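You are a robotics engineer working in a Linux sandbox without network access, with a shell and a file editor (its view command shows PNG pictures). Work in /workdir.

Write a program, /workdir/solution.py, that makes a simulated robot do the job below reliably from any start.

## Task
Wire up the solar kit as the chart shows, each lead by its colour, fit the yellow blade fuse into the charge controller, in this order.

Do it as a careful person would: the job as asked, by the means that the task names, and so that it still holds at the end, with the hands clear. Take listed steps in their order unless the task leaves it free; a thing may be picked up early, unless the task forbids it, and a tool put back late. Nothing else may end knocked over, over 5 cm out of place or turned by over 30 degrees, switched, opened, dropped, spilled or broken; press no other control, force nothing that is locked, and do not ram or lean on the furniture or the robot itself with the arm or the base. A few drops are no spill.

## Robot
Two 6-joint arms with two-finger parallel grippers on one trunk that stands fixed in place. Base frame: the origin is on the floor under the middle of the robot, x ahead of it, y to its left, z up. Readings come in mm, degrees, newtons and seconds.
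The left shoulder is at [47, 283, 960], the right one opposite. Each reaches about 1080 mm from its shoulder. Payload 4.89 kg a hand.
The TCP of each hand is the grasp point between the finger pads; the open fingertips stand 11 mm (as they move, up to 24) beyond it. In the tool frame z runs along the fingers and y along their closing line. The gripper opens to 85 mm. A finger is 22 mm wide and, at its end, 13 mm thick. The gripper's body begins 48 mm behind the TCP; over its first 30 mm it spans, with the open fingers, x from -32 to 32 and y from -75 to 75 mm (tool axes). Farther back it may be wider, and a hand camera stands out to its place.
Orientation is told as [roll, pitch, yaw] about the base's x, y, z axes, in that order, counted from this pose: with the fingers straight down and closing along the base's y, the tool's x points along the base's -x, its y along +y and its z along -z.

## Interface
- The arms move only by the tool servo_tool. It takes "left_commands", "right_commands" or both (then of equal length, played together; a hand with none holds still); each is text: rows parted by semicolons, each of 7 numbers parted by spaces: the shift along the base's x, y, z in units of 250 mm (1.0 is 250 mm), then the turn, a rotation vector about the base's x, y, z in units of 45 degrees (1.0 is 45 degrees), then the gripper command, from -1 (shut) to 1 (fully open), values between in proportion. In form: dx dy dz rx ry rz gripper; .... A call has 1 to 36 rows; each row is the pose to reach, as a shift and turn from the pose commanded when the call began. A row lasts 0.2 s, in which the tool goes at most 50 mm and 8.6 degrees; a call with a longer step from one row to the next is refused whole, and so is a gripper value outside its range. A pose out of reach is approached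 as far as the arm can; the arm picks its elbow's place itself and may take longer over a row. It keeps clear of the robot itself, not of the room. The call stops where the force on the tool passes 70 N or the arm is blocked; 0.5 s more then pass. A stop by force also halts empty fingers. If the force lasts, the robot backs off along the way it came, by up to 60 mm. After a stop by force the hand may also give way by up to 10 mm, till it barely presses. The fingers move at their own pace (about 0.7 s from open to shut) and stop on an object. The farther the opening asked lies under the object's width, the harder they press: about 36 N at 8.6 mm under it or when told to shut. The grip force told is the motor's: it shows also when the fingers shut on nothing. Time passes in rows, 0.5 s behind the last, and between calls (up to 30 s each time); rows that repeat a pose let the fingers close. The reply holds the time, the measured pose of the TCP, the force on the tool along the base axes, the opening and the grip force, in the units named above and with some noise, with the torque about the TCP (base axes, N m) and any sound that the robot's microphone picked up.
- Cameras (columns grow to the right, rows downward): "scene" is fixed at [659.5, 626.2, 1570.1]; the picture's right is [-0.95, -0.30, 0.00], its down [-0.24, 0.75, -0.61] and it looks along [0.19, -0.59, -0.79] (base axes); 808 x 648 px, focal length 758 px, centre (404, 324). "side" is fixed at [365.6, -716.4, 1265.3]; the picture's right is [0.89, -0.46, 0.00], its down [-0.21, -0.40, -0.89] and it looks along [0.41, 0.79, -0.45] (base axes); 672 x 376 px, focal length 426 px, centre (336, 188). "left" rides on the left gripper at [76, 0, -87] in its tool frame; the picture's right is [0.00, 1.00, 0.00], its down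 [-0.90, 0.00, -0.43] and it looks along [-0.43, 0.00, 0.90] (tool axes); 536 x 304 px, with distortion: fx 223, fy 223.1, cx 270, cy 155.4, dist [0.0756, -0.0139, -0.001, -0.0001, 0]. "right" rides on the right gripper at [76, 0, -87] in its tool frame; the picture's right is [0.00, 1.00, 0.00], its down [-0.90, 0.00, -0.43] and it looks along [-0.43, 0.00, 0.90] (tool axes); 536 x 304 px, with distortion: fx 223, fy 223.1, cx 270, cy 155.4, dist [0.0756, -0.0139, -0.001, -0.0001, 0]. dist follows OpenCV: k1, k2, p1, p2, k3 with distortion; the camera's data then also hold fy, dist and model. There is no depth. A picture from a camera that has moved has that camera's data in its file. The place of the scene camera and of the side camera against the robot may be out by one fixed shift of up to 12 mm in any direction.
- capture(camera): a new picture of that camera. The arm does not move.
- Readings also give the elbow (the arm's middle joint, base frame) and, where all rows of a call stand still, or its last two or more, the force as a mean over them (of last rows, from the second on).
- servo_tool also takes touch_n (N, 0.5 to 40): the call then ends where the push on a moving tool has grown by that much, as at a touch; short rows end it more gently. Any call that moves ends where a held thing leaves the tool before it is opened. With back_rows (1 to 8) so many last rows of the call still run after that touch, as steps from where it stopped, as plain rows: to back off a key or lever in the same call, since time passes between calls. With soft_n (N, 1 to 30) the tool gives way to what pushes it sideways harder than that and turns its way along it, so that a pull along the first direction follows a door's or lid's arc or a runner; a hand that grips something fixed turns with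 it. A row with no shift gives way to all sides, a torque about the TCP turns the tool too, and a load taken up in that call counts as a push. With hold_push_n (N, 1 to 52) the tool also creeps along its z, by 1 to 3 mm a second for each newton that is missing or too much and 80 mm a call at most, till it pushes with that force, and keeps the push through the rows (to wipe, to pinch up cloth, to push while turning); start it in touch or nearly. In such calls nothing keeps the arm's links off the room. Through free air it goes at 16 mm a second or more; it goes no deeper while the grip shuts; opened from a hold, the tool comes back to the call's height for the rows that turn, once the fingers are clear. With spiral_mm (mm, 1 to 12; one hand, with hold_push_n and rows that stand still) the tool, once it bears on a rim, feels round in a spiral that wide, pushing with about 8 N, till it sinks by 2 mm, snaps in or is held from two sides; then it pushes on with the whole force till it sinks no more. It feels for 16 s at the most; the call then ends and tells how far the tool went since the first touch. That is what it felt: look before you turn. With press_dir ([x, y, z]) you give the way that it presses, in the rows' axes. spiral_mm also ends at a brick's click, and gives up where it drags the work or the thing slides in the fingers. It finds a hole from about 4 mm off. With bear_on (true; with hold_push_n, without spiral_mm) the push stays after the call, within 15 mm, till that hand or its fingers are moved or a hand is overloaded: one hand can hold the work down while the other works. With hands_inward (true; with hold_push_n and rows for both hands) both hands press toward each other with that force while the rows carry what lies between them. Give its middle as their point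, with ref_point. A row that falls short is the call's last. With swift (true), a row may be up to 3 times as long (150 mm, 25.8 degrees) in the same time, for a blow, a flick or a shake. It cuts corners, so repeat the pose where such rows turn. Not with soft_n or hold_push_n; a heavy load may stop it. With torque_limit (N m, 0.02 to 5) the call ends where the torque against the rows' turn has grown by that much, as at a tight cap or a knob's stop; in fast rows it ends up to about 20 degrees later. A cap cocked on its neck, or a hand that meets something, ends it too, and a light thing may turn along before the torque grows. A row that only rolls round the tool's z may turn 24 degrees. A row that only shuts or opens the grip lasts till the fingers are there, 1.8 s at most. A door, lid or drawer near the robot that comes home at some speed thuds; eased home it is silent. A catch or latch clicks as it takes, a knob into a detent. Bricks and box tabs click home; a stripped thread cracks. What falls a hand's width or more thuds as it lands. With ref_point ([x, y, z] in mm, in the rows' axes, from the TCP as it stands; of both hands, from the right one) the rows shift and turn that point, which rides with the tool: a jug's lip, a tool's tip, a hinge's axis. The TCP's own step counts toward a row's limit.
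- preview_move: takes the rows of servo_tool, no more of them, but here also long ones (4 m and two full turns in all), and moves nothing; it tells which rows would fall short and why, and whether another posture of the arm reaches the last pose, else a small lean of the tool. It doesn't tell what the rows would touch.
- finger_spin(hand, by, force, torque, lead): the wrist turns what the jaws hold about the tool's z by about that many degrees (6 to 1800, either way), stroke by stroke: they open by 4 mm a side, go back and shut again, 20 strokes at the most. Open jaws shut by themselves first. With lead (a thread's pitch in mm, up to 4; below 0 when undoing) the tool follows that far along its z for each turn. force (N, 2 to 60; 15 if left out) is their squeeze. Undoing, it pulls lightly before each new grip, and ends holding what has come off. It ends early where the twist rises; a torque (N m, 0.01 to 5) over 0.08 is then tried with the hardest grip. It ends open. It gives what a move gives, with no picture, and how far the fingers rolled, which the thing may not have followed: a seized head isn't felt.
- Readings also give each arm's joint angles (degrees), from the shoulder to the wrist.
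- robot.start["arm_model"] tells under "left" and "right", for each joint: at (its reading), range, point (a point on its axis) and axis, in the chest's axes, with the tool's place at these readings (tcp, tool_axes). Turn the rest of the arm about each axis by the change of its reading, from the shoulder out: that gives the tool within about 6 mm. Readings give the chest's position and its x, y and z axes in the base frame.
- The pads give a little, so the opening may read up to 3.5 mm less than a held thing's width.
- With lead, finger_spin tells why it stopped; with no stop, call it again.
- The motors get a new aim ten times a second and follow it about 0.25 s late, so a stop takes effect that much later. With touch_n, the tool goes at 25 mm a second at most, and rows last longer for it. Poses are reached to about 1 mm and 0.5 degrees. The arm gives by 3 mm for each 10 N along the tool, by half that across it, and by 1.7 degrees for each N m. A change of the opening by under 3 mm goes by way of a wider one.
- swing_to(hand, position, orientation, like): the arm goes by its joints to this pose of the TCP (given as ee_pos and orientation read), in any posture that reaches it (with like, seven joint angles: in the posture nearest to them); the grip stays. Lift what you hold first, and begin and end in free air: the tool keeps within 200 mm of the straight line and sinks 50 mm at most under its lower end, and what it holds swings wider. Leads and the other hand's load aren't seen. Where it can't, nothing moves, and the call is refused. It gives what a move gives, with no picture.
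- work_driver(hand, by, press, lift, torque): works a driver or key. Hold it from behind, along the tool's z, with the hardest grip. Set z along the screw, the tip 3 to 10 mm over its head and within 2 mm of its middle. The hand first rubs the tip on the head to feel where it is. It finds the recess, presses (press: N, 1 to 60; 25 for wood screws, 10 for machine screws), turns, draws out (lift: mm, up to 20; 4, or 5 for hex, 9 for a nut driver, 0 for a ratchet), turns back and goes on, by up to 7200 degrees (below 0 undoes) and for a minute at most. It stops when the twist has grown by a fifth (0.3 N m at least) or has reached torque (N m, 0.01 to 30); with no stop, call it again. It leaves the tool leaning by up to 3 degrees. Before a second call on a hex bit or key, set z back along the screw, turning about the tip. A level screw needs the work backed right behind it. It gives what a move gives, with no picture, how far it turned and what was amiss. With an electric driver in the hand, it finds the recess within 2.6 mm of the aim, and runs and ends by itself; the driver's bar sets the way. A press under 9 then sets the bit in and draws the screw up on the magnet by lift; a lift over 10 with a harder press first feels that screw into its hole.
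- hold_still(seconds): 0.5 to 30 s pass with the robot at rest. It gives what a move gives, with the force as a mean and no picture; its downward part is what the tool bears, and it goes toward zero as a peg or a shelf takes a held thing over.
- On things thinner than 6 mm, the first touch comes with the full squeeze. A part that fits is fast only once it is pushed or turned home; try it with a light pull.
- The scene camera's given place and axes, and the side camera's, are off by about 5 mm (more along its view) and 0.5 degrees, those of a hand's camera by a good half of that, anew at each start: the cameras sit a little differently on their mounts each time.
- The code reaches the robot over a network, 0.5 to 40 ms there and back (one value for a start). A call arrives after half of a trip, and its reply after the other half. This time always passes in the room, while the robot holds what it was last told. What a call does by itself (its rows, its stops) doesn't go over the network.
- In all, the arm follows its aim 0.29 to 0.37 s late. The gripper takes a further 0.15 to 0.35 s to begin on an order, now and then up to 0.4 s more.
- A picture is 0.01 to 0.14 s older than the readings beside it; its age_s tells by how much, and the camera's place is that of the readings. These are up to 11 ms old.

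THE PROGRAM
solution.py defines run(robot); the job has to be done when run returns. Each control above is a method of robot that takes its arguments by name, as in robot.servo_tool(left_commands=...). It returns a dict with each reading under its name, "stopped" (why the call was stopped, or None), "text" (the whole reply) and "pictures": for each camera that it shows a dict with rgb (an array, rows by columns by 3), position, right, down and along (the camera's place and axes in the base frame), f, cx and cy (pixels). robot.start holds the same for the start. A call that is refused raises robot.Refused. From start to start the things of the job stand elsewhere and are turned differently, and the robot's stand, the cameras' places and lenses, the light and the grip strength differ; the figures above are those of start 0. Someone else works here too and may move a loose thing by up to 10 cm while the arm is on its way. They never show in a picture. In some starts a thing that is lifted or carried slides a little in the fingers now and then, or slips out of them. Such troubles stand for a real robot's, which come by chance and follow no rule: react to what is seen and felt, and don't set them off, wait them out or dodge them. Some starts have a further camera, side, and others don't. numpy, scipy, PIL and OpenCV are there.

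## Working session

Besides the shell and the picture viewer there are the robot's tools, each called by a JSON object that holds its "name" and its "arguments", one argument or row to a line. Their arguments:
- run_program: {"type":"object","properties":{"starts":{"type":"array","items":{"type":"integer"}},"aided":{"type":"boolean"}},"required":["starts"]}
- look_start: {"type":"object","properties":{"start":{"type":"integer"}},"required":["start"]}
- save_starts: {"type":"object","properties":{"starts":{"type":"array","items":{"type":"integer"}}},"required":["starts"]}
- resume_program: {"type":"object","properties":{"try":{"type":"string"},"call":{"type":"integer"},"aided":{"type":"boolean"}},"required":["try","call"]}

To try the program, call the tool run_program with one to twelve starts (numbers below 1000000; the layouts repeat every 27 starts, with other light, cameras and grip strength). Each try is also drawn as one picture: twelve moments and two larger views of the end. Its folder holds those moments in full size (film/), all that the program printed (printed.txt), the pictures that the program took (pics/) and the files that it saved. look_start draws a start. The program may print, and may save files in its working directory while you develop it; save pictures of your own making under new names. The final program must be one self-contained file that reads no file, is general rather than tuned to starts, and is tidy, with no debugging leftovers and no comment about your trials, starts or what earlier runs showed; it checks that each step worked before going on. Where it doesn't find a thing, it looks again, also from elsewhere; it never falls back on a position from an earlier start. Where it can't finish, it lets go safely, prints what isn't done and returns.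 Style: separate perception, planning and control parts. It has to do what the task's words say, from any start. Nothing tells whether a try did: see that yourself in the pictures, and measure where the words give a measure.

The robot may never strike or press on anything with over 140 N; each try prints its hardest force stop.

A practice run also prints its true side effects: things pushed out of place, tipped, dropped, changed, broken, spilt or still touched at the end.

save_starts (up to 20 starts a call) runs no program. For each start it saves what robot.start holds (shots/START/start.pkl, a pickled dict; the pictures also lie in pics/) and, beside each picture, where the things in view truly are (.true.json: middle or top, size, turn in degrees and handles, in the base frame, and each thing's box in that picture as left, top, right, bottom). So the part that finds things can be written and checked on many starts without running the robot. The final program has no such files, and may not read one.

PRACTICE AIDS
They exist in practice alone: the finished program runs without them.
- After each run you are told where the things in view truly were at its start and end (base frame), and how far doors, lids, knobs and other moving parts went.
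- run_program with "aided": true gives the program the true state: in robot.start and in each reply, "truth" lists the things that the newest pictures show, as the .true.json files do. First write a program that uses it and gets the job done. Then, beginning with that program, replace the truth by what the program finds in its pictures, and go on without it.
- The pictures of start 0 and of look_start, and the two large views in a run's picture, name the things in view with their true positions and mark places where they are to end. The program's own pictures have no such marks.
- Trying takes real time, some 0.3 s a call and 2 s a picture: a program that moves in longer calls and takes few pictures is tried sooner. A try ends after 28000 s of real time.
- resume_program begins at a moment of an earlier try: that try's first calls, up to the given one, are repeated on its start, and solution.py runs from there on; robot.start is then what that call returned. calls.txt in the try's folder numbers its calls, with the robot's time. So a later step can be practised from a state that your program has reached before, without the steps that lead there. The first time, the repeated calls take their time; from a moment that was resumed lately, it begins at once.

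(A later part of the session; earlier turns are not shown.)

View /workdir/runs/023_start2018/film.png

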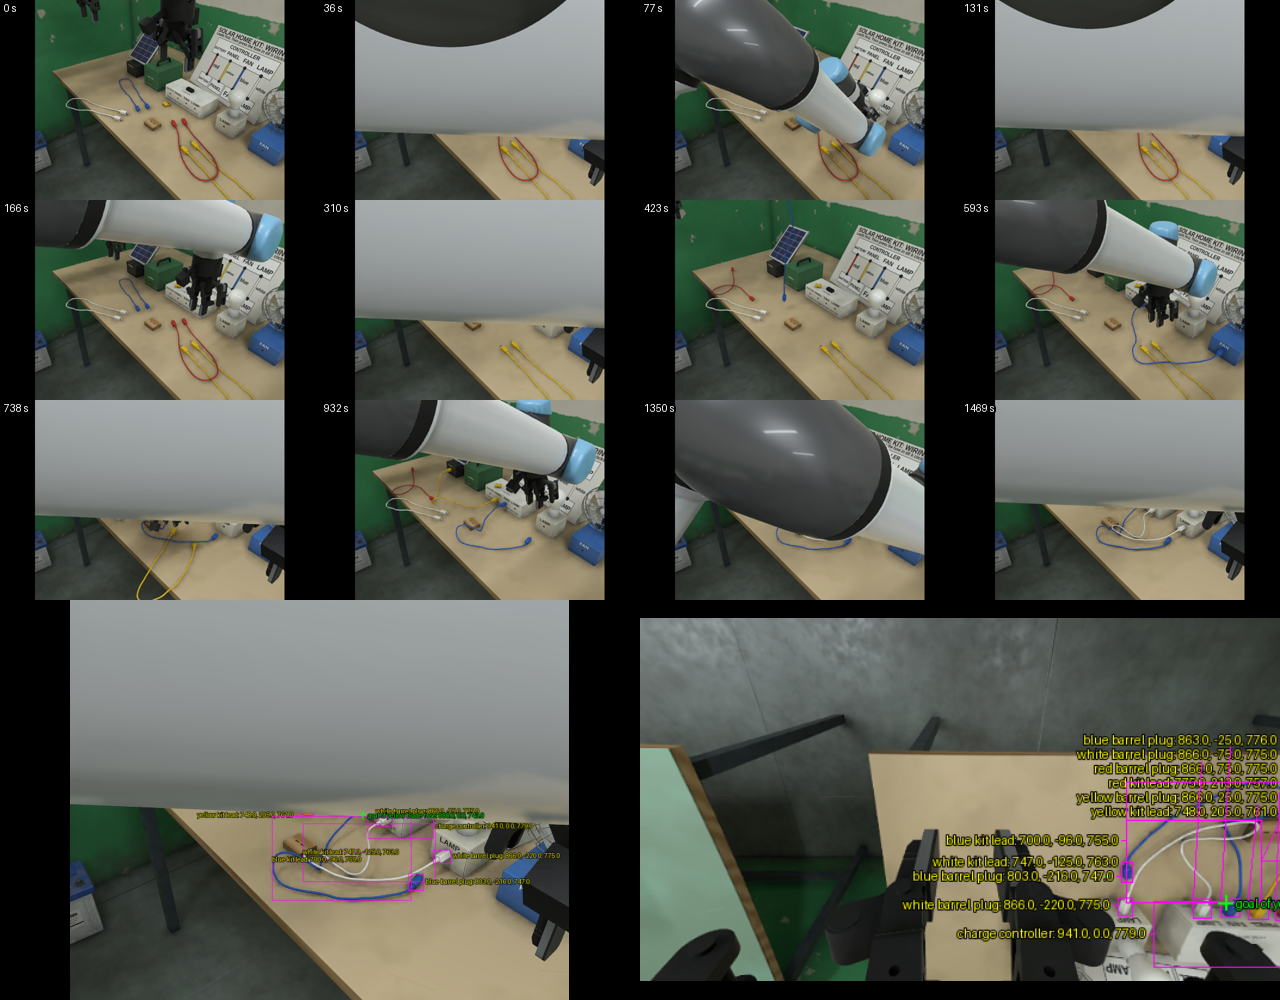

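```bash
cd /workdir && cat src/36_close_up.py src/52_skills.py; cat tools/dev.py
```

```text
# --- Close looks at one thing ---------------------------------------------------------

def refit(thing, view, kit, neighbours):
    """The thing as a second view shows it. The two views together tell if it lies on top of something."""
    patches = [Patch(each, kit, thing.colour, thing.pose.p) for each in (thing.view, view)]
    for patch in patches:
        patch.leave_out([other for other in neighbours if other.colour == thing.colour])

    def placed(values):
        return replace(thing, pose=level_pose(thing.pose.p + values[:3], thing.pose.heading + values[3]))

    def cost(values):
        return sum(patch.misfit(placed(values)) for patch in patches) + 6.0 * abs(values[2])

    lifted = np.r_[on_level(thing.view.pose.p, thing.pose.p, thing.pose.p[2] + 18) - thing.pose.p, 0]
    values, _ = min((descend(cost, start, vec(2, 2, 3, 6)) for start in (np.zeros(4), lifted)), key=lambda fit: fit[1])
    return placed(values) if values[2] > 11 else thing


def socket_filled(view, kit, socket, colour):
    """Whether the view shows a plug of this colour in the socket; None if it does not tell."""
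    plug = Thing("plug", colour, kit.seat(socket))
    patch = Patch(view, replace(kit, seated={}), colour, plug.pose.p)
    body = patch.outline([plug.pose.to_world(rod(-22.0, 12.0, 4.0))])
    seen = body * (1 - view.sample(np.maximum(view.fingers, view.other_leads(colour)), patch.sheet.points, 1.0))
    share = (seen * patch.own).sum() / max(seen.sum(), 1e-6)
    if colour == "white" and find_hole(view, kit.frame, kit.sockets[socket], (2, 2)) is not None:
        return False    # the white cases look like a white plug, but the open socket does not
    return None if seen.sum() < 0.35 * body.sum() or 0.2 < share < 0.6 else share >= 0.6


def coverage(view, image, thing):
    """The mean of an image of the view over the outline of the thing's body."""
    sheet = Sheet.facing(view.pose.p, thing.pose.p, 80, 1.0)
    body = sheet.outline(view.pose.p, thing.hulls[:1])
    return float((body * view.sample(image, sheet.points)).sum() / body.sum())


def has_gone(thing, view, kit):
    """Whether the view shows the bare surface where the thing was."""
    return coverage(view, view.layers["grey"] if thing.on_controller(kit) else view.bare, thing) > 0.5


# --- Maps of the table ----------------------------------------------------------------

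def lead_masks(view, kit, sheet):
    """For each colour, where on the sheet a lead of it is in plain sight."""
    colours = (*COLOURS, "wood")
    open_view = ~view.fingers & np.isinf(view.depth_to(kit.frame, grown(kit.device_boxes(), 1.5)))
    layers = view.sample(np.dstack([view.layers[colour] * open_view for colour in colours]), sheet.points)
    masks = ((layers > 0.45) & kit.on_table(sheet.points, 2.0)[..., None]).astype(np.uint8)
    return {colour: cv2.morphologyEx(masks[..., index], cv2.MORPH_OPEN, np.ones((2, 2), np.uint8))
            for index, colour in enumerate(colours)}


def strand_ends(mask):
    """(cell, outward direction) where a strand of the mask breaks off; its cells are 1 mm apart."""
    pieces, _ = ndimage.label(mask)
    lengths = [0] + [max(side.stop - side.start for side in box) for box in ndimage.find_objects(pieces)]
    strands = (np.array(lengths)[pieces] > 18).astype(np.float32)
    mass, *moments = (cv2.filter2D(strands, -1, (weight * disc(21)).astype(np.float32))
                      for weight in (1, *np.mgrid[-10:11, -10:11]))
    inward = np.stack(moments, -1) / (mass[..., None] + 1e-6)
    ends, _ = ndimage.label((np.linalg.norm(inward, axis=2) > 3.2) & (strands > 0) & (mass > 22) & (mass < 85))
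    return [(np.mean(cells, axis=1), -unit(inward[cells].mean(axis=0)))
            for cells in ndimage.value_indices(ends, ignore_value=0).values()]


def crossings(masks, colours):
    """For each pair (upper colour, lower colour), how often the lower lead disappears beneath the upper one."""
    found = Counter()
    for lower in colours:
        for cell, outward in strand_ends(masks[lower]):
            beyond = cell[:, None] + np.outer(outward, np.arange(1, 10))
            found.update((upper, lower) for upper in colours
                         if upper != lower and ndimage.map_coordinates(masks[upper], beyond, order=0).any())
    return found


class TableMap:
    """Where the leads and the fuse rest lie, and which loose lead lies on which, from several overviews."""

    def __init__(self, views, kit, loose):
        frame, self.loose = kit.frame, loose
        self.sheet = Sheet(frame.to_world((-160, 0, 4)), frame.R[:, 0], frame.R[:, 1], (340, 1400), 1.0)
        seen = np.any([view.sample(~view.fingers, self.sheet.points) > 0.5 for view in views], axis=0)
        self._rooms, self._crossings = dict.fromkeys((*COLOURS, "wood"), np.where(seen, 99.0, 25.0)), Counter()
        for view in views:
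            masks = lead_masks(view, kit, self.sheet)
            self._crossings |= crossings(masks, loose)
            for colour, mask in masks.items():
                self._rooms[colour] = np.minimum(self._rooms[colour], cv2.distanceTransform(1 - mask, cv2.DIST_L2, 5))
        trace("crossings", dict(self._crossings))  #DEV

    def room(self, colours, points):
        """The distance from each point to the nearest thing of these colours."""
        return self.sheet.read(np.min([self._rooms[colour] for colour in colours], axis=0), points)

    def lies_on(self, upper, lower):
        return self._crossings[upper, lower] > max(self._crossings[lower, upper], 1)


class Clutter:
    """A map of what lies around a thing: flat where a lead lies, raised where something stands higher."""

    def __init__(self, thing, kit, neighbours):
        self.thing, view = thing, thing.view
        centre = vec(*thing.pose.p[:2], thing.underside + 4.0)
        self.sheet = sheet = Sheet(centre, kit.frame.R[:, 0], kit.frame.R[:, 1], (440, 640), 1.0)
        masks = lead_masks(view, kit, sheet)
        self.stretches = self._follow_lead(masks) if thing.kind == "plug" else []

        def outline(hulls):
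            return (sheet.outline(view.pose.p, hulls, 1) > 0.5).astype(np.uint8)

        body = outline(thing.hulls[:1])
        own = outline(thing.hulls + [thing.pose.to_world(hull) for hull in METAL_PARTS[thing.kind]]
                      + [stretch.hulls[0] for stretch in self.stretches])
        others = np.max([mask for colour, mask in masks.items() if colour != thing.colour], axis=0)
        others *= 1 - cv2.dilate(outline([thing.pose.to_world(hull) for hull in METAL_PARTS[thing.kind]]), disc(5))
        flat = np.maximum(others, masks[thing.colour] * (1 - cv2.dilate(own, disc(5))))
        self.flat = cv2.morphologyEx(flat, cv2.MORPH_OPEN, np.ones((2, 2), np.uint8))
        covering = self.flat * cv2.erode(body, disc(7))
        self.raised = np.max([cv2.morphologyEx(self.flat, cv2.MORPH_OPEN, disc(11)),
                              outline([other.hulls[0] for other in neighbours]),
                              self.flat * cv2.dilate(covering, disc(41)) * (covering.sum() > 6)], axis=0)
        unknown = view.sample(~view.fingers, sheet.points) < 0.5
        self.room = np.minimum(cv2.distanceTransform(1 - self.flat, cv2.DIST_L2, 5), np.where(unknown, 22, 60))

    def _follow_lead(self, masks):
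        """Stretches of the plug's own lead, 8 mm apart, from its tail as far as the lead can be told."""
        plug = self.thing
        ridge = cv2.GaussianBlur(masks[plug.colour].astype(np.float32), (0, 0), 1.5)
        covered = np.max([masks[colour] for colour in COLOURS if colour != plug.colour], axis=0)
        evidence = np.maximum(ridge, 0.35 * cv2.dilate(covered, disc(3)))
        point, heading, stretches = plug.pose.to_world((-24, 0, 0)), plug.pose.heading, []
        point = on_level(plug.view.pose.p, point, self.sheet.centre[2])
        for _ in range(16):
            def support(bend):
                line = point - np.outer(np.arange(3, 17, 2), heading_vector(heading + bend))
                return self.sheet.read(evidence, line).mean() - 0.002 * abs(bend)

            bend = max(range(-40, 41, 4), key=support)
            if support(bend) < 0.3:
                break
            heading += bend
            point = point - 8 * heading_vector(heading)
            stretches.append(Thing("lead", plug.colour, level_pose(vec(*point[:2], plug.underside + 2.0), heading)))
        return stretches


class Skills:
    """What one hand does with one thing. Each skill checks itself and raises Setback if it failed."""

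    SNAG = 6.0      # the pull that stops a hand which moves a lead

    def __init__(self, arms, planner):
        self.arms, self.planner, self.kit = arms, planner, planner.kit
        self.grasp = None      # of the thing now in a hand
        self.held = None       # its pose in the tool frame

    @property
    def load(self):
        return (self.held.to_world(self.grasp.thing.extent),)

    def close_in(self, grasp, neighbours):
        """Hover over the thing and look again; returns the grasp made to fit what is seen."""
        arms, hand, thing = self.arms, grasp.hand, grasp.thing
        arms.width[hand] = grasp.opening
        arms.work_at(hand, backed_off(grasp.pose), rest=3)
        if thing.kind == "lead":
            return grasp
        view = arms.look(hand)
        fresh = refit(thing, view, self.kit, neighbours)
        trace("refit", fresh.pose.p - thing.pose.p, "bare %.2f" % coverage(view, view.bare, fresh))  #DEV
        if has_gone(fresh, view, self.kit) and not self.planner.failures(grasp):
            raise Setback(f"the {thing.name} is no longer where it was")
        return Grasp(hand, fresh, grasp.style)

    def pinch(self, grasp):
        """Come down over the thing by touch, and shut the fingers on it."""
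        arms, hand, thing = self.arms, grasp.hand, grasp.thing
        by_touch = thing.kind == "lead" or 5 < thing.underside - self.kit.table < CASE_HEIGHT - 5
        arms.settle(hand, backed_off(grasp.pose, 20.0))
        if arms.probe(hand, backed_off(grasp.pose, -4.0 * by_touch), 3.0):
            short = arms.pose(hand).p[2] - grasp.pose.p[2]
            trace("touch short %.1f" % short)  #DEV
            if short > max(HIGHEST_BITE[thing.kind] - grasp.style.height, 1.5):
                arms.move(hand, backed_off(grasp.pose))
                raise Setback(f"the fingers met something above the {thing.name}")
            arms.move(hand, arms.aim[hand].shifted(0.6 * UP))
        self.held = grasp.held.shifted((grasp.pose.p - arms.pose(hand).p) @ grasp.pose.R * vec(1, 0, 1))
        arms.grip(hand, 0.0)
        self.grasp = grasp
        opening = arms.opening(hand)
        # A wide grip on a plug may have caught another lead as well, so it is only a second choice.
        doubtful = thing.kind == "plug" and opening > grasp.width + 2.0 and not self.planner.failures(grasp)
        if doubtful or not self.holding():
            self.let_go()
            raise Setback(f"the fingers shut to {opening:.1f} mm on the {thing.name}")

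    def lift(self):
        hand = self.grasp.hand
        self.arms.move(hand, backed_off(self.arms.aim[hand]), pace=25.0, rest=0)
        self.check_grip()

    def holding(self):
        """Whether the opening fits the thing, which may also be held across its corners."""
        widest = math.hypot(self.grasp.width, self.grasp.thing.size[2])
        return max(self.grasp.width - 3.5, 1.0) < self.arms.opening(self.grasp.hand) < widest + 2.0

    def check_grip(self):
        if not self.holding():
            raise Setback(f"the {self.grasp.thing.name} slipped out of the fingers")

    def carry(self, goal, rest=2):
        """Take the held thing to the goal. A lead that snags stops the hand before a seated plug is pulled out."""
        options = {"touch_n": self.SNAG} if self.grasp.thing.kind == "plug" else {}
        self.arms.travel({self.grasp.hand: goal}, self.load, pace=32.0, rest=rest, **options)
        self.check_grip()

    def hoist(self, descent):
        """Lift the held plug till its lead hangs free of all others, then lay the lead down on top of them."""
        arms, hand = self.arms, self.grasp.hand
        start = arms.aim[hand]
        if not self._raise_to(descent[0]):
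            # A wired lead that lies close behind the plug catches on it, so draw more lead through beneath it.
            onward = arms.space.farthest(hand, start, 120 * heading_vector(self.grasp.thing.pose.heading))
            trace("SETBACK snag, drawing through", onward.p - start.p)  #DEV
            arms.move(hand, start, onward, pace=32.0, touch_n=self.SNAG)
            if not self._raise_to(descent[0]):
                raise Setback(f"the {self.grasp.thing.colour} lead is caught")
        arms.move(hand, *descent[1:], pace=32.0, rest=0, touch_n=self.SNAG)
        self.check_grip()

    def _raise_to(self, top):
        """False if the lead snags on the way up."""
        arms, hand = self.arms, self.grasp.hand
        ascent = arms.space.ascent(hand, arms.aim[hand])
        if ascent is None:
            raise Setback(f"there is no room to lift the {self.grasp.thing.colour} lead")
        stopped = arms.follow({hand: [*ascent, top]}, pace=32.0, rest=8, touch_n=self.SNAG)
        self.check_grip()
        return not stopped

    def swing_out(self, socket):
        """Raise the lead's loose plug and bring it round in front, so that the slack bows away from the devices."""
        frame, start = self.kit.frame, self.arms.aim[self.grasp.hand]
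        aside = frame.to_local((start.p + self.kit.sockets[socket]) / 2)[1]
        turned = self.planner.plugging_pose(self.grasp.hand, self.held, socket).R
        for goal in (start.shifted(70 * UP), Pose(frame.to_world((-210, aside, 160)), turned)):
            if self.arms.space.gap(self.grasp.hand, goal, PLUG_WIDTH) > self.arms.space.TRAVEL_GAP:
                self.carry(goal, rest=0)

    def let_go(self):
        hand, opening = self.grasp.hand, self.grasp.opening
        self.grasp = None
        self.arms.grip(hand, opening)
        self.arms.move(hand, backed_off(self.arms.aim[hand]), pace=25.0, rest=0)

    def set_down(self, place):
        """Lower the held thing at the place till it touches, and let go."""
        arms, hand = self.arms, self.grasp.hand
        pose = place @ self.held.inverse()
        self.carry(backed_off(pose), rest=0)
        arms.move(hand, pose.shifted(20 * UP), pace=20.0)
        if arms.probe(hand, pose.shifted(-1.0 * UP), 2.5):
            arms.move(hand, arms.aim[hand].shifted(0.7 * UP), rest=0)
        self.let_go()

    def slide(self, place):
        """Draw the held thing along the table to the place, and let go."""
        arms, hand = self.arms, self.grasp.hand
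        start = arms.aim[hand].shifted(2 * UP)
        arms.follow({hand: [start, place @ self.grasp.thing.pose.inverse() @ start]}, pace=5.0, touch_n=self.SNAG)
        self.let_go()

    def plug_in(self, socket):
        arms, hand, inward = self.arms, self.grasp.hand, self.kit.frame.R[:, 0]
        home = self.planner.plugging_pose(hand, self.held, socket)
        if home is None:
            raise Setback(f"the {self.grasp.thing.name} sits too badly in the fingers")
        if self.grasp.thing.colour in self.kit.seated.values():
            self.swing_out(socket)
        ready = home.shifted(-19 * inward)
        self.carry(home.shifted(45 * UP - 45 * inward), rest=0)
        arms.move(hand, ready.shifted(8 * UP - 6 * inward), ready, pace=20.0, rest=0)
        if not self._insert(home, ready, self.kit.sockets[socket], 15.0, (-12, -24, 12)):
            arms.move(hand, home.shifted(45 * UP - 60 * inward), pace=15.0)
            raise Setback(f"the {self.grasp.thing.name} would not go into its socket")
        self.kit.seated[socket] = self.grasp.thing.colour
        self.let_go()

    def fit_fuse(self):
        arms, hand = self.arms, self.grasp.hand
        home = self.planner.fitting_pose(hand, self.held)
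        if home is None:
            raise Setback("the fuse sits too badly in the fingers")
        self.carry(home.shifted(45 * UP), rest=0)
        ready = home.shifted((BLADE_LENGTH + 9) * UP)
        if not self._insert(home, ready, self.kit.frame.to_world(HOLDER_TOP), 25.0, (9, -9)):
            arms.move(hand, home.shifted(45 * UP), pace=15.0)
            raise Setback("the fuse would not go into its holder")
        self.kit.fuse_fitted = True
        self.let_go()

    def _insert(self, home, ready, mouth, force, rocks):
        """Push the held thing in; feel for the opening if it meets the rim. True once it is heard to catch."""
        arms, hand, direction = self.arms, self.grasp.hand, unit(home.p - ready.p)
        for search, rim_depth in ((4.0, -6.5), (9.0, math.inf)):
            arms.settle(hand, ready)
            self.check_grip()
            trace_hold(self, home)  #DEV
            arms.probe(hand, home.shifted(0.6 * force * direction), force, pace=2.5)
            trace("push to", (arms.pose(hand).p - home.p), arms.reading.get("heard"))  #DEV
            if not arms.heard_catch() and (arms.pose(hand).p - home.p) @ direction < rim_depth:
                arms.press(hand, [arms.aim[hand]] * 5, direction, 1.2 * force, spiral_mm=search)
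                trace("spiral to", (arms.pose(hand).p - home.p), arms.reading.get("heard"))  #DEV
            if arms.heard_catch() or self._rock(mouth, direction, force, rocks):
                return True
            arms.look(hand)  #DEV
            self.check_grip()
            depth = (arms.aim[hand].p - ready.p) @ direction
            arms.move(hand, arms.aim[hand].shifted(-depth * direction), pace=6.0, rest=0)
        return False

    def _rock(self, mouth, direction, force, angles):
        """A thing that sits aslant in the fingers binds. Rock it about the mouth till it is heard to catch."""
        arms, hand, now = self.arms, self.grasp.hand, 0.0
        for goal in (*angles, 0.0):
            start, steps = arms.aim[hand], np.arange(3.0, abs(goal - now) + 1, 3.0) * np.sign(goal - now)
            poses = list(itertools.takewhile(
                lambda pose: arms.space.gap(hand, pose.shifted(-4 * direction), self.grasp.width, 18.0) > 0.5,
                (start.turned(step * start.R[:, 1], mouth) for step in steps)))
            if poses:
                now += steps[len(poses) - 1]
                arms.press(hand, poses, direction, force)
                trace("rock to", now, arms.pose(hand).p - mouth, arms.reading.get("heard"))  #DEV
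                if arms.heard_catch():
                    return True
        return False

    def drag(self, hand, pose, shift):
        """Press the shut fingertips lightly on a thing and draw it along the table."""
        arms = self.arms
        arms.width[hand] = 0.0
        arms.work_at(hand, backed_off(pose, 90.0))
        if arms.probe(hand, backed_off(pose, 8.0), 5.0, pace=5.0):
            arms.move(hand, backed_off(pose, 90.0), pace=20.0)
            raise Setback("the hand met something on its way down")
        if arms.probe(hand, pose.shifted(-4 * UP), 2.0, pace=2.0):
            arms.follow({hand: [arms.aim[hand].shifted(shift)]}, pace=6.0, hold_push_n=3.0, press_dir=[0, 0, -1])
        arms.move(hand, backed_off(arms.aim[hand], 90.0), pace=25.0)


# ---- development hooks (never part of the final file) ----
import pickle, time, traceback
np.set_printoptions(precision=1, suppress=True, linewidth=200)
class Spy:
    def __init__(s, robot):
        s.r = robot; s.start = robot.start; s.Refused = robot.Refused; s.last = robot.start; s.snaps = []; s.n = 0
        s.f = open('trace.txt', 'w'); s.truth = {}; s.see(robot.start)
    def see(s, r):
        got = {}
        for t in r.get('truth') or []: got.setdefault(t['name'], []).append(t)
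        s.truth.update(got)
    def where(s):
        return '>'.join(f.name for f in traceback.extract_stack()[:-2] if f.filename == __file__ and not f.name.startswith('<') and f.name not in ('run', '_run', '_call', 'follow', 'look', 'wire', 'handle', 'connect', 'prepare', 'work_at', 'hold'))[-50:]
    def log(s, *a): print(*a, file=s.f, flush=True)
    def servo_tool(s, **kw):
        s.n += 1; r = s.last = s.r.servo_tool(**kw); s.see(r)
        ex = {k: v for k, v in r.items() if not k.startswith(('left_', 'right_', 'chest')) and k not in ('pictures', 'text', 'arm_model', 'truth', 'clock') and 'joints allow' not in k and v}
        for h in HANDS:
            if h + '_commands' in kw:
                s.log('#%d t%.1f' % (s.n, r['clock']), s.where(), h[0].upper(), r[h + '_ee_pos'], [round(v) for v in r[h + '_orientation']], 'F', r[h + '_ft_force'], 'o', r[h + '_opening'], 'g%.0f' % r[h + '_grasp_force'], ex or '')
        return r
    def capture(s, camera):
        s.n += 1; r = s.r.capture(camera=camera); s.see(r)
        pic = dict(r['pictures'][camera]); pic.update(name=s.where(), cam=camera, truth=r.get('truth'), n=s.n)
        pic['state'] = {k: v for k, v in s.last.items() if k not in ('pictures', 'text', 'arm_model', 'truth')}
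        if JOB and getattr(JOB[0], 'kit', None) is not None: pic['kit'] = (JOB[0].kit.frame.p, JOB[0].kit.frame.R, dict(JOB[0].kit.sockets), dict(JOB[0].kit.seated), JOB[0].kit.table_front)
        if JOB and camera in JOB[0].arms.cameras: c = JOB[0].arms.cameras[camera]; pic['mount'] = (c.mount.p, c.mount.R); pic['tint'] = c.table_tint
        s.snaps.append(pic); s.log('#%d pic %d' % (s.n, len(s.snaps) - 1), camera, pic['name'])
        return r
    def save(s): pickle.dump(s.snaps, open('snaps.pkl', 'wb'))
JOB = []; SPY = []
def trace(*a): SPY[0].log('   ', *a)
def trace_hold(skills, home):
    hand = skills.grasp.hand; skills.arms.look(hand); T = SPY[0].snaps[-1]['truth']
    want = (skills.arms.pose(hand) @ skills.held).p
    near = [np.array(t['centre']) - want for t in T or [] if skills.grasp.thing.colour in t['name'] and ('plug' in t['name'] or 'blade' in t['name'])]
    if near: trace('hold truth-nominal', min(near, key=np.linalg.norm))
_run = run
def run(robot):
    SPY[:] = [Spy(robot)]; t0 = time.time()
    try: _run(SPY[0])
    except Exception: SPY[0].log(traceback.format_exc()); print('CRASH', traceback.format_exc().splitlines()[-1])
    finally: SPY[0].save(); print('real %.0f s, sim %.0f s, %d pics' % (time.time() - t0, SPY[0].last['clock'], len(SPY[0].snaps)))
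```

```bash
cd /workdir && sed -n 120,135p runs/023_start2018/trace.txt | cut -c1-330; echo ...; sed -n 170,190p runs/023_start2018/trace.txt | cut -c1-330; echo ...; sed -n 245,322p runs/023_start2018/trace.txt | cut -c1-250; ls -la runs/*/snaps.pkl | tail -30; df -h /workdir | tail -1
```

```text
    sight [('blue plug', array([721. , 103.1, 747. ]), -106, 0.88, 0.86), ('blue plug', array([763.8,  91.4, 747. ]), -105, 0.88, 0.8)]
    sight []
    sight []
    sight [('red plug', array([773.7, -68.9, 747. ]), 67, 0.88, 0.73), ('red plug', array([814.3, -86.4, 747. ]), 66, 0.87, 0.7)]
    sight [('yellow plug', array([ 706.4, -195.4,  747. ]), 83, 0.91, 1.07), ('yellow plug', array([ 750.3, -201.3,  747. ]), 82, 0.89, 1.02)]
    sight []
    sight []
    sight [('fuse rest', array([708.6, -19.3, 748. ]), 2, 0.96, 0.32)]
    order fan battery
#73 t197.9 do>wire_loose_leads>lay_aside>find>view>travel L [530.7, 547.3, 1080.2] [0, 0, 0] F [-0.2, -0.5, 0.9] o 42.6 g0 
#74 t200.8 do>wire_loose_leads>lay_aside>find>view>travel R [809.6, -75.6, 865.1] [0, 0, 0] F [0.4, -0.4, 1.0] o 28.0 g0 
#75 pic 31 right do>wire_loose_leads>lay_aside>find>view
    sight [('red plug', array([773.6, -68. , 747. ]), 66, 0.9, 1.38), ('red plug', array([813.9, -85.9, 747. ]), 67, 0.88, 1.25)]
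    plan red plug [773.6 -68.  747. ] ('carry', 'plug', '1', 'left', (0, 0, 25, 0, -2, 14, 1.5), (array([675.8, 240.7, 747. ]), -107), None, array([ 783.1,  600. , 1405. ]))
#76 t213.5 e_loose_leads>lay_aside>_carry_out>close_in>travel R [530.9, -546.3, 1078.7] [0, 0, 0] F [0.2, -0.1, 0.5] o 28.0 g0 
#77 t218.8 e_loose_leads>lay_aside>_carry_out>close_in>travel L [758.2, -102.9, 823.0] [0, -25, 66] F [0.5, 0.2, 1.1] o 28.2 g0 
...
    sight [('fuse rest', array([708.2, -20.2, 748. ]), 2, 0.95, 0.64)]
    sight []
    sight []
    sight [('blue plug', array([721.5, 102.9, 747. ]), -105, 0.88, 0.87), ('blue plug', array([763.8,  91. , 747. ]), -105, 0.88, 0.8)]
    sight []
    sight []
    sight []
    sight [('yellow plug', array([ 706.6, -195.9,  747. ]), 83, 0.9, 1.08), ('yellow plug', array([ 750.4, -201.8,  747. ]), 82, 0.87, 1.03)]
    sight []
    sight []
    sight [('fuse rest', array([709.1, -18.9, 748. ]), 2, 0.96, 0.29)]
    order fan None
#99 t353.0 do>wire_loose_leads>find>view>travel L [739.4, 101.5, 865.7] [0, 0, 0] F [-0.8, -0.1, -0.7] o 27.9 g0 
#99 t353.0 do>wire_loose_leads>find>view>travel R [530.5, -545.9, 1077.7] [0, 0, 0] F [-0.3, -0.1, 0.5] o 28.0 g0 
#100 pic 37 left do>wire_loose_leads>find>view
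    sight [('blue plug', array([721.7, 102.6, 747. ]), -106, 0.9, 1.36), ('blue plug', array([764.2,  90.9, 747. ]), -105, 0.89, 1.18)]
    plan blue plug [721.7 102.6 747. ] ('fit', 'plug', '6', 'right', (0, 0, 5, 0, -2, 14, 1.5), None, ('controller', 'fan'), array([ 776. , -494.9, 1405. ]))
#101 t364.2 do>wire_loose_leads>_carry_out>close_in>travel L [529.8, 550.2, 1080.8] [0, 0, 0] F [0.7, 1.2, 0.6] o 27.9 g0 
#102 t369.4 do>wire_loose_leads>_carry_out>close_in>travel R [723.8, 114.0, 819.5] [0, -5, -106] F [1.2, 0.2, -0.2] o 28.0 g0 
#103 pic 38 right do>wire_loose_leads>_carry_out>close_in
    refit [0. 0. 0.] bare 0.00
...
    sight [('fuse rest', array([704.7, -20.9, 748. ]), 180, 0.89, 0.55)]
    sight []
    sight [('yellow plug', array([ 706.6, -196.7,  747. ]), 83, 0.87, 0.92), ('yellow plug', array([ 750.6, -202.6,  747. ]), 82, 0.86, 0.86)]
    sight []
    sight [('fuse rest', array([708.1, -20. , 748. ]), 1, 0.95, 0.62)]
    sight []
    sight []
    sight []
    sight []
    sight []
    sight [('yellow plug', array([ 706.8, -195.7,  747. ]), 83, 0.91, 1.07), ('yellow plug', array([ 750.6, -201.9,  747. ]), 82, 0.87, 1.02)]
    sight []
    sight [('fuse rest', array([709.2, -19. , 748. ]), 2, 0.96, 0.25)]
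    order panel None
#145 t593.0 do>wire_loose_leads>find>view>travel L [531.0, 549.3, 1082.0] [0, 0, 0] F [-1.2, 0.3, 0.5] o 27.9 g0 
#145 t593.0 do>wire_loose_leads>find>view>travel R [743.9, -198.5, 866.2] [0, -1, 0] F [-0.4, 0.3, 0.5] o 28.0 g0 
#146 pic 47 right do>wire_loose_leads>find>view
    sight [('yellow plug', array([ 706.4, -195.8,  747. ]), 83, 0.9, 1.39), ('yellow plug', array([ 750.2, -201.8,  747. ]), 83, 0.89, 1.24)]
    plan yellow plug [ 706.4 -195.8  747. ] ('carry', 'plug', '13', 'right', (0, 0, 15, 0, 0, 14, 1.5), (array([ 653.4, -120.4,  747. ]), 0), None, None)
#147 t605.7 do>wire_loose_leads>_carry_out>close_in>travel R [703.7, -217.3, 824.6] [0, -16, 82] F [0.3, 0.8, -1.5] o 28.0 g0 
#148 pic 48 right do>wire_loose_leads>_carry_out>close_in
    refit [0. 0. 0.] bare 0.01
#149 t610.7 do>wire_loose_leads>_carry_out>pinch>settle>move R [704.9, -207.0, 789.0] [0, -16, 82] F [0.3, -0.1, -0.1] o 28.0 g0 
#150 t612.8 do>wire_loose_leads>_carry_out>pinch>settle>move R [704.9, -206.6, 788.1] [0, -15, 83] F [-0.1, -0.7, -0.2] o 28.0 g0 
#151 t616.1 do>wire_loose_leads>_carry_out>pinch>probe R [705.3, -202.1, 768.9] [0, -15, 83] F [0.3, 0.4, 0.3] o 28.0 g0 
#152 t618.8 do>wire_loose_leads>_carry_out>pinch>grip R [705.3, -202.1, 768.9] [0, -15, 83] F [-0.4, -0.4, 0.4] o 13.7 g41 
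#153 t621.2 do>wire_loose_leads>_carry_out>lift>move R [705.4, -216.9, 824.4] [0, -15, 83] F [0.2, 0.5, -0.2] o 13.7 g40 
#154 t626.7 >wire_loose_leads>_carry_out>set_down>carry>travel R [650.9, -146.5, 823.2] [-1, -12, 21] F [1.5, -0.1, 0.0] o 13.7 g41 {'stopped': "stopped in row 11 (right hand): the force on the tool changed by as much as was asked; the commanded pose
    SETBACK a hand was stopped on its way: stopped in row 11 (right hand): the force on the tool changed by as much as was asked; the commanded pose now lies on the row's line, as far along as the tool got
#155 t628.9 do>wire_loose_leads>_recover>set_down>carry>travel R [643.2, -151.7, 824.3] [0, -14, 20] F [3.5, -1.5, -1.5] o 13.7 g41 {'stopped': "stopped in row 2 (right hand): the force on the tool changed by as much as was asked; the commanded pose 
    SETBACK in recovery a hand was stopped on its way: stopped in row 2 (right hand): the force on the tool changed by as much as was asked; the commanded pose now lies on the row's line, as far along as the tool got
#156 t632.3 do>wire_loose_leads>_recover>grip R [644.8, -152.2, 823.9] [0, -14, 20] F [4.6, -3.0, -0.1] o 28.1 g0 
#157 t635.8 do>wire_loose_leads>find>view>travel R [719.3, -170.7, 864.9] [0, 0, 0] F [0.2, 0.3, -0.4] o 27.8 g0 
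#158 pic 49 right do>wire_loose_leads>find>view
    sight [('yellow plug', array([ 667.7, -151.5,  747. ]), 37, 0.91, 1.4), ('yellow plug', array([ 749.8, -201.1,  747. ]), 61, 0.87, 0.93)]
    plan yellow plug [ 667.7 -151.5  747. ] ('fit', 'plug', '1', 'left', (0, 0, 25, 0, -2, 14, 1.5), None, ('controller', 'panel'), array([ 782.5,  495. , 1405. ]))
#159 t656.8 do>wire_loose_leads>_carry_out>close_in>travel R [528.5, -547.6, 1080.9] [0, 0, 0] F [0.2, -0.4, -0.1] o 27.8 g0 
#160 t663.0 do>wire_loose_leads>_carry_out>close_in>travel L [638.5, -174.2, 825.5] [0, -25, 37] F [-0.1, -0.4, -0.2] o 27.9 g0 
#161 pic 50 left do>wire_loose_leads>_carry_out>close_in
    refit [0. 0. 0.] bare 0.00
#162 t668.8 do>wire_loose_leads>_carry_out>pinch>settle>move L [651.6, -165.0, 789.8] [0, -25, 37] F [0.2, 0.5, -0.5] o 27.9 g0 
#163 t670.8 do>wire_loose_leads>_carry_out>pinch>settle>move L [650.9, -164.3, 789.1] [0, -25, 37] F [0.4, 0.3, -0.5] o 27.9 g0 
#164 t674.4 do>wire_loose_leads>_carry_out>pinch>probe L [658.3, -158.0, 768.3] [0, -25, 37] F [-0.3, 1.1, -0.6] o 27.9 g0 
#165 t677.0 do>wire_loose_leads>_carry_out>pinch>grip L [658.3, -158.1, 768.4] [0, -25, 37] F [0.1, -0.1, -0.5] o 14.1 g41 
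#166 t679.5 do>wire_loose_leads>_carry_out>lift>move L [637.5, -174.2, 822.7] [0, -25, 37] F [3.4, 2.0, -0.4] o 14.1 g40 
#167 t683.3 do>wire_loose_leads>_carry_out>hoist>_raise_to L [646.8, -172.4, 864.1] [-5, -24, 26] F [6.3, 2.1, -3.7] o 14.1 g41 {'stopped': "stopped in row 4 (left hand): the force on the tool changed by as much as was asked; the commanded pose now l
    SETBACK snag, drawing through [95.3 73.   0. ]
#168 t691.5 do>wire_loose_leads>_carry_out>hoist>move L [730.7, -103.0, 825.7] [-1, -25, 37] F [0.3, -0.6, -0.1] o 14.1 g40 
#169 t695.8 do>wire_loose_leads>_carry_out>hoist>_raise_to L [730.0, -104.6, 881.8] [-7, -26, 24] F [1.1, -3.5, -0.7] o 14.1 g41 {'stopped': "stopped in row 4 (left hand): the force on the tool changed by as much as was asked; the commanded pose now 
    SETBACK the yellow lead is caught
#170 t699.8 do>wire_loose_leads>_recover>set_down>carry>travel L [706.9, -116.1, 822.9] [0, -24, 21] F [-0.8, -1.1, -0.1] o 14.1 g41 
#171 t702.7 do>wire_loose_leads>_recover>set_down>move L [730.7, -106.7, 788.3] [0, -24, 21] F [-0.3, 0.2, 0.0] o 14.1 g41 
#172 t705.9 do>wire_loose_leads>_recover>set_down>probe L [731.2, -106.1, 768.3] [0, -24, 21] F [-0.6, 0.7, 0.1] o 14.1 g41 {'stopped': "stopped in row 9 (left hand): the force on the tool changed by as much as was asked; the commanded pose now lies 
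#173 t707.5 do>wire_loose_leads>_recover>set_down>move L [731.3, -106.0, 768.3] [0, -24, 21] F [0.4, 0.0, 0.1] o 14.1 g41 
#174 t710.0 do>wire_loose_leads>_recover>set_down>let_go>grip L [731.3, -106.1, 768.3] [0, -24, 21] F [0.5, 0.2, 0.0] o 27.9 g0 
#175 t712.4 do>wire_loose_leads>_recover>set_down>let_go>move L [708.3, -115.1, 823.1] [0, -24, 21] F [0.3, 1.2, 0.0] o 27.9 g1 
#176 t717.8 do>wire_loose_leads>find>view>travel L [530.5, 547.3, 1079.0] [0, 0, 0] F [-0.4, -0.6, 0.2] o 27.9 g0 {'heard': 'pop'}
#177 t722.9 do>wire_loose_leads>find>view>travel R [760.7, -150.6, 865.6] [0, 0, 0] F [0.7, -0.2, -0.1] o 27.8 g0 
#178 pic 51 right do>wire_loose_leads>find>view
    sight [('yellow plug', array([ 742.6, -102.3,  747. ]), 24, 0.9, 1.26), ('yellow plug', array([ 750.8, -200.5,  747. ]), 38, 0.82, 0.95)]
    plan yellow plug [ 742.6 -102.3  747. ] ('fit', 'plug', '1', 'left', (0, 0, 25, 0, -2, 14, 1.5), None, ('controller', 'panel'), array([ 782.5,  495. , 1405. ]))
#179 t732.0 do>wire_loose_leads>_carry_out>close_in>travel R [526.9, -546.3, 1081.9] [0, 0, 0] F [-0.4, -0.2, 0.0] o 27.8 g0 
#180 t738.1 do>wire_loose_leads>_carry_out>close_in>travel L [709.6, -117.5, 824.4] [0, -25, 23] F [0.5, -0.7, -0.7] o 27.9 g0 
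#181 pic 52 left do>wire_loose_leads>_carry_out>close_in
    refit [0. 0. 0.] bare 0.00
#182 t743.0 do>wire_loose_leads>_carry_out>pinch>settle>move L [724.8, -111.3, 788.5] [0, -25, 23] F [0.2, 0.3, 0.3] o 27.9 g0 
#183 t745.1 do>wire_loose_leads>_carry_out>pinch>settle>move L [721.8, -111.0, 789.2] [0, -25, 24] F [-0.4, 0.5, -0.1] o 27.9 g0 
#184 t748.6 do>wire_loose_leads>_carry_out>pinch>probe L [729.8, -106.6, 767.9] [0, -25, 24] F [0.2, 0.0, 0.1] o 27.9 g0 
#185 t751.0 do>wire_loose_leads>_carry_out>pinch>grip L [729.8, -106.6, 768.0] [0, -25, 24] F [-1.2, 0.3, 0.5] o 13.8 g40 
#186 t753.5 do>wire_loose_leads>_carry_out>lift>move L [705.2, -115.9, 823.5] [0, -25, 24] F [0.3, 0.6, -1.5] o 13.8 g41 
#187 t794.6 do>wire_loose_leads>_carry_out>hoist>_raise_to L [764.0, 293.6, 1405.1] [0, -80, -9] F [-0.2, -1.1, 0.3] o 13.8 g41 
#188 t805.6 do>wire_loose_leads>_carry_out>hoist>_raise_to L [780.4, 496.6, 1404.7] [0, -85, 6] F [-0.5, -0.2, -0.5] o 13.8 g40 
#189 t836.1 do>wire_loose_leads>_carry_out>hoist>move L [797.8, 27.9, 899.1] [0, -32, -28] F [0.8, -0.4, 0.0] o 13.8 g41 
#190 t839.9 o>wire_loose_leads>_carry_out>plug_in>carry>travel L [805.2, 24.1, 841.3] [0, -25, 0] F [-0.8, 0.3, -0.3] o 13.8 g41 
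#191 t842.4 do>wire_loose_leads>_carry_out>plug_in>move L [830.4, 22.3, 797.3] [0, -25, 0] F [0.5, -0.6, -0.5] o 13.8 g42 
#192 t844.7 loose_leads>_carry_out>plug_in>_insert>settle>move L [830.3, 22.3, 797.4] [0, -25, 0] F [0.5, -0.6, 0.4] o 13.8 g41 
#193 t846.8 loose_leads>_carry_out>plug_in>_insert>settle>move L [832.2, 25.9, 795.8] [0, -25, 0] F [0.4, 0.6, 0.2] o 13.8 g41 
#194 pic 53 left _loose_leads>_carry_out>plug_in>_insert>trace_hold
-rw-r--r-- 1 agent agent  5419020 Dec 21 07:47 runs/003_start1/snaps.pkl
-rw-r--r-- 1 agent agent 13372828 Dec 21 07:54 runs/004_start1/snaps.pkl
-rw-r--r-- 1 agent agent  4434561 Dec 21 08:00 runs/005_start0/snaps.pkl
-rw-r--r-- 1 agent agent  4434561 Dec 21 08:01 runs/005_start12/snaps.pkl
-rw-r--r-- 1 agent agent  4434561 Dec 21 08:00 runs/005_start16/snaps.pkl
-rw-r--r-- 1 agent agent  4434561 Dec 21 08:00 runs/005_start19/snaps.pkl
-rw-r--r-- 1 agent agent  4434284 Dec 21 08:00 runs/005_start2/snaps.pkl
-rw-r--r-- 1 agent agent  4434561 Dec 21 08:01 runs/005_start20/snaps.pkl
-rw-r--r-- 1 agent agent  4434572 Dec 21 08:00 runs/005_start21/snaps.pkl
-rw-r--r-- 1 agent agent  4434561 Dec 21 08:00 runs/005_start25/snaps.pkl
-rw-r--r-- 1 agent agent  4434572 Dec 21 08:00 runs/005_start7/snaps.pkl
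-rw-r--r-- 1 agent agent  4434561 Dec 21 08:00 runs/005_start8/snaps.pkl
-rw-r--r-- 1 agent agent  5916593 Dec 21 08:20 runs/006_start0/snaps.pkl
-rw-r--r-- 1 agent agent 13314673 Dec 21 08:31 runs/007_start13/snaps.pkl
-rw-r--r-- 1 agent agent 14793908 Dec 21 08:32 runs/007_start15/snaps.pkl
-rw-r--r-- 1 agent agent 17259609 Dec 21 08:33 runs/007_start17/snaps.pkl
-rw-r--r-- 1 agent agent 13807358 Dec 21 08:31 runs/007_start5/snaps.pkl
-rw-r--r-- 1 agent agent        5 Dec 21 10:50 runs/010_start11/snaps.pkl
-rw-r--r-- 1 agent agent 17260233 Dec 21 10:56 runs/011_start11/snaps.pkl
-rw-r--r-- 1 agent agent 17259805 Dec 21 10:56 runs/011_start15/snaps.pkl
-rw-r--r-- 1 agent agent 39949694 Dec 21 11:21 runs/012_start0/snaps.pkl
-rw-r--r-- 1 agent agent 31564033 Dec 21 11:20 runs/012_start12/snaps.pkl
-rw-r--r-- 1 agent agent 36001902 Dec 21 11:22 runs/012_start25/snaps.pkl
-rw-r--r-- 1 agent agent  3450328 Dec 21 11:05 runs/012_start8/snaps.pkl
-rw-r--r-- 1 agent agent 33044079 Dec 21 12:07 runs/013_start57/snaps.pkl
-rw-r--r-- 1 agent agent   984978 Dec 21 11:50 runs/013_start62/snaps.pkl
-rw-r--r-- 1 agent agent 33538110 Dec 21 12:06 runs/013_start70/snaps.pkl
-rw-r--r-- 1 agent agent 10354645 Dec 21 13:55 runs/017_start1013/snaps.pkl
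-rw-r--r-- 1 agent agent 39940790 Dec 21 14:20 runs/017_start1083/snaps.pkl
-rw-r--r-- 1 agent agent 39937904 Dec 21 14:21 runs/017_start1179/snaps.pkl
/dev/vda        252G  2.8G   79G   4% /
```

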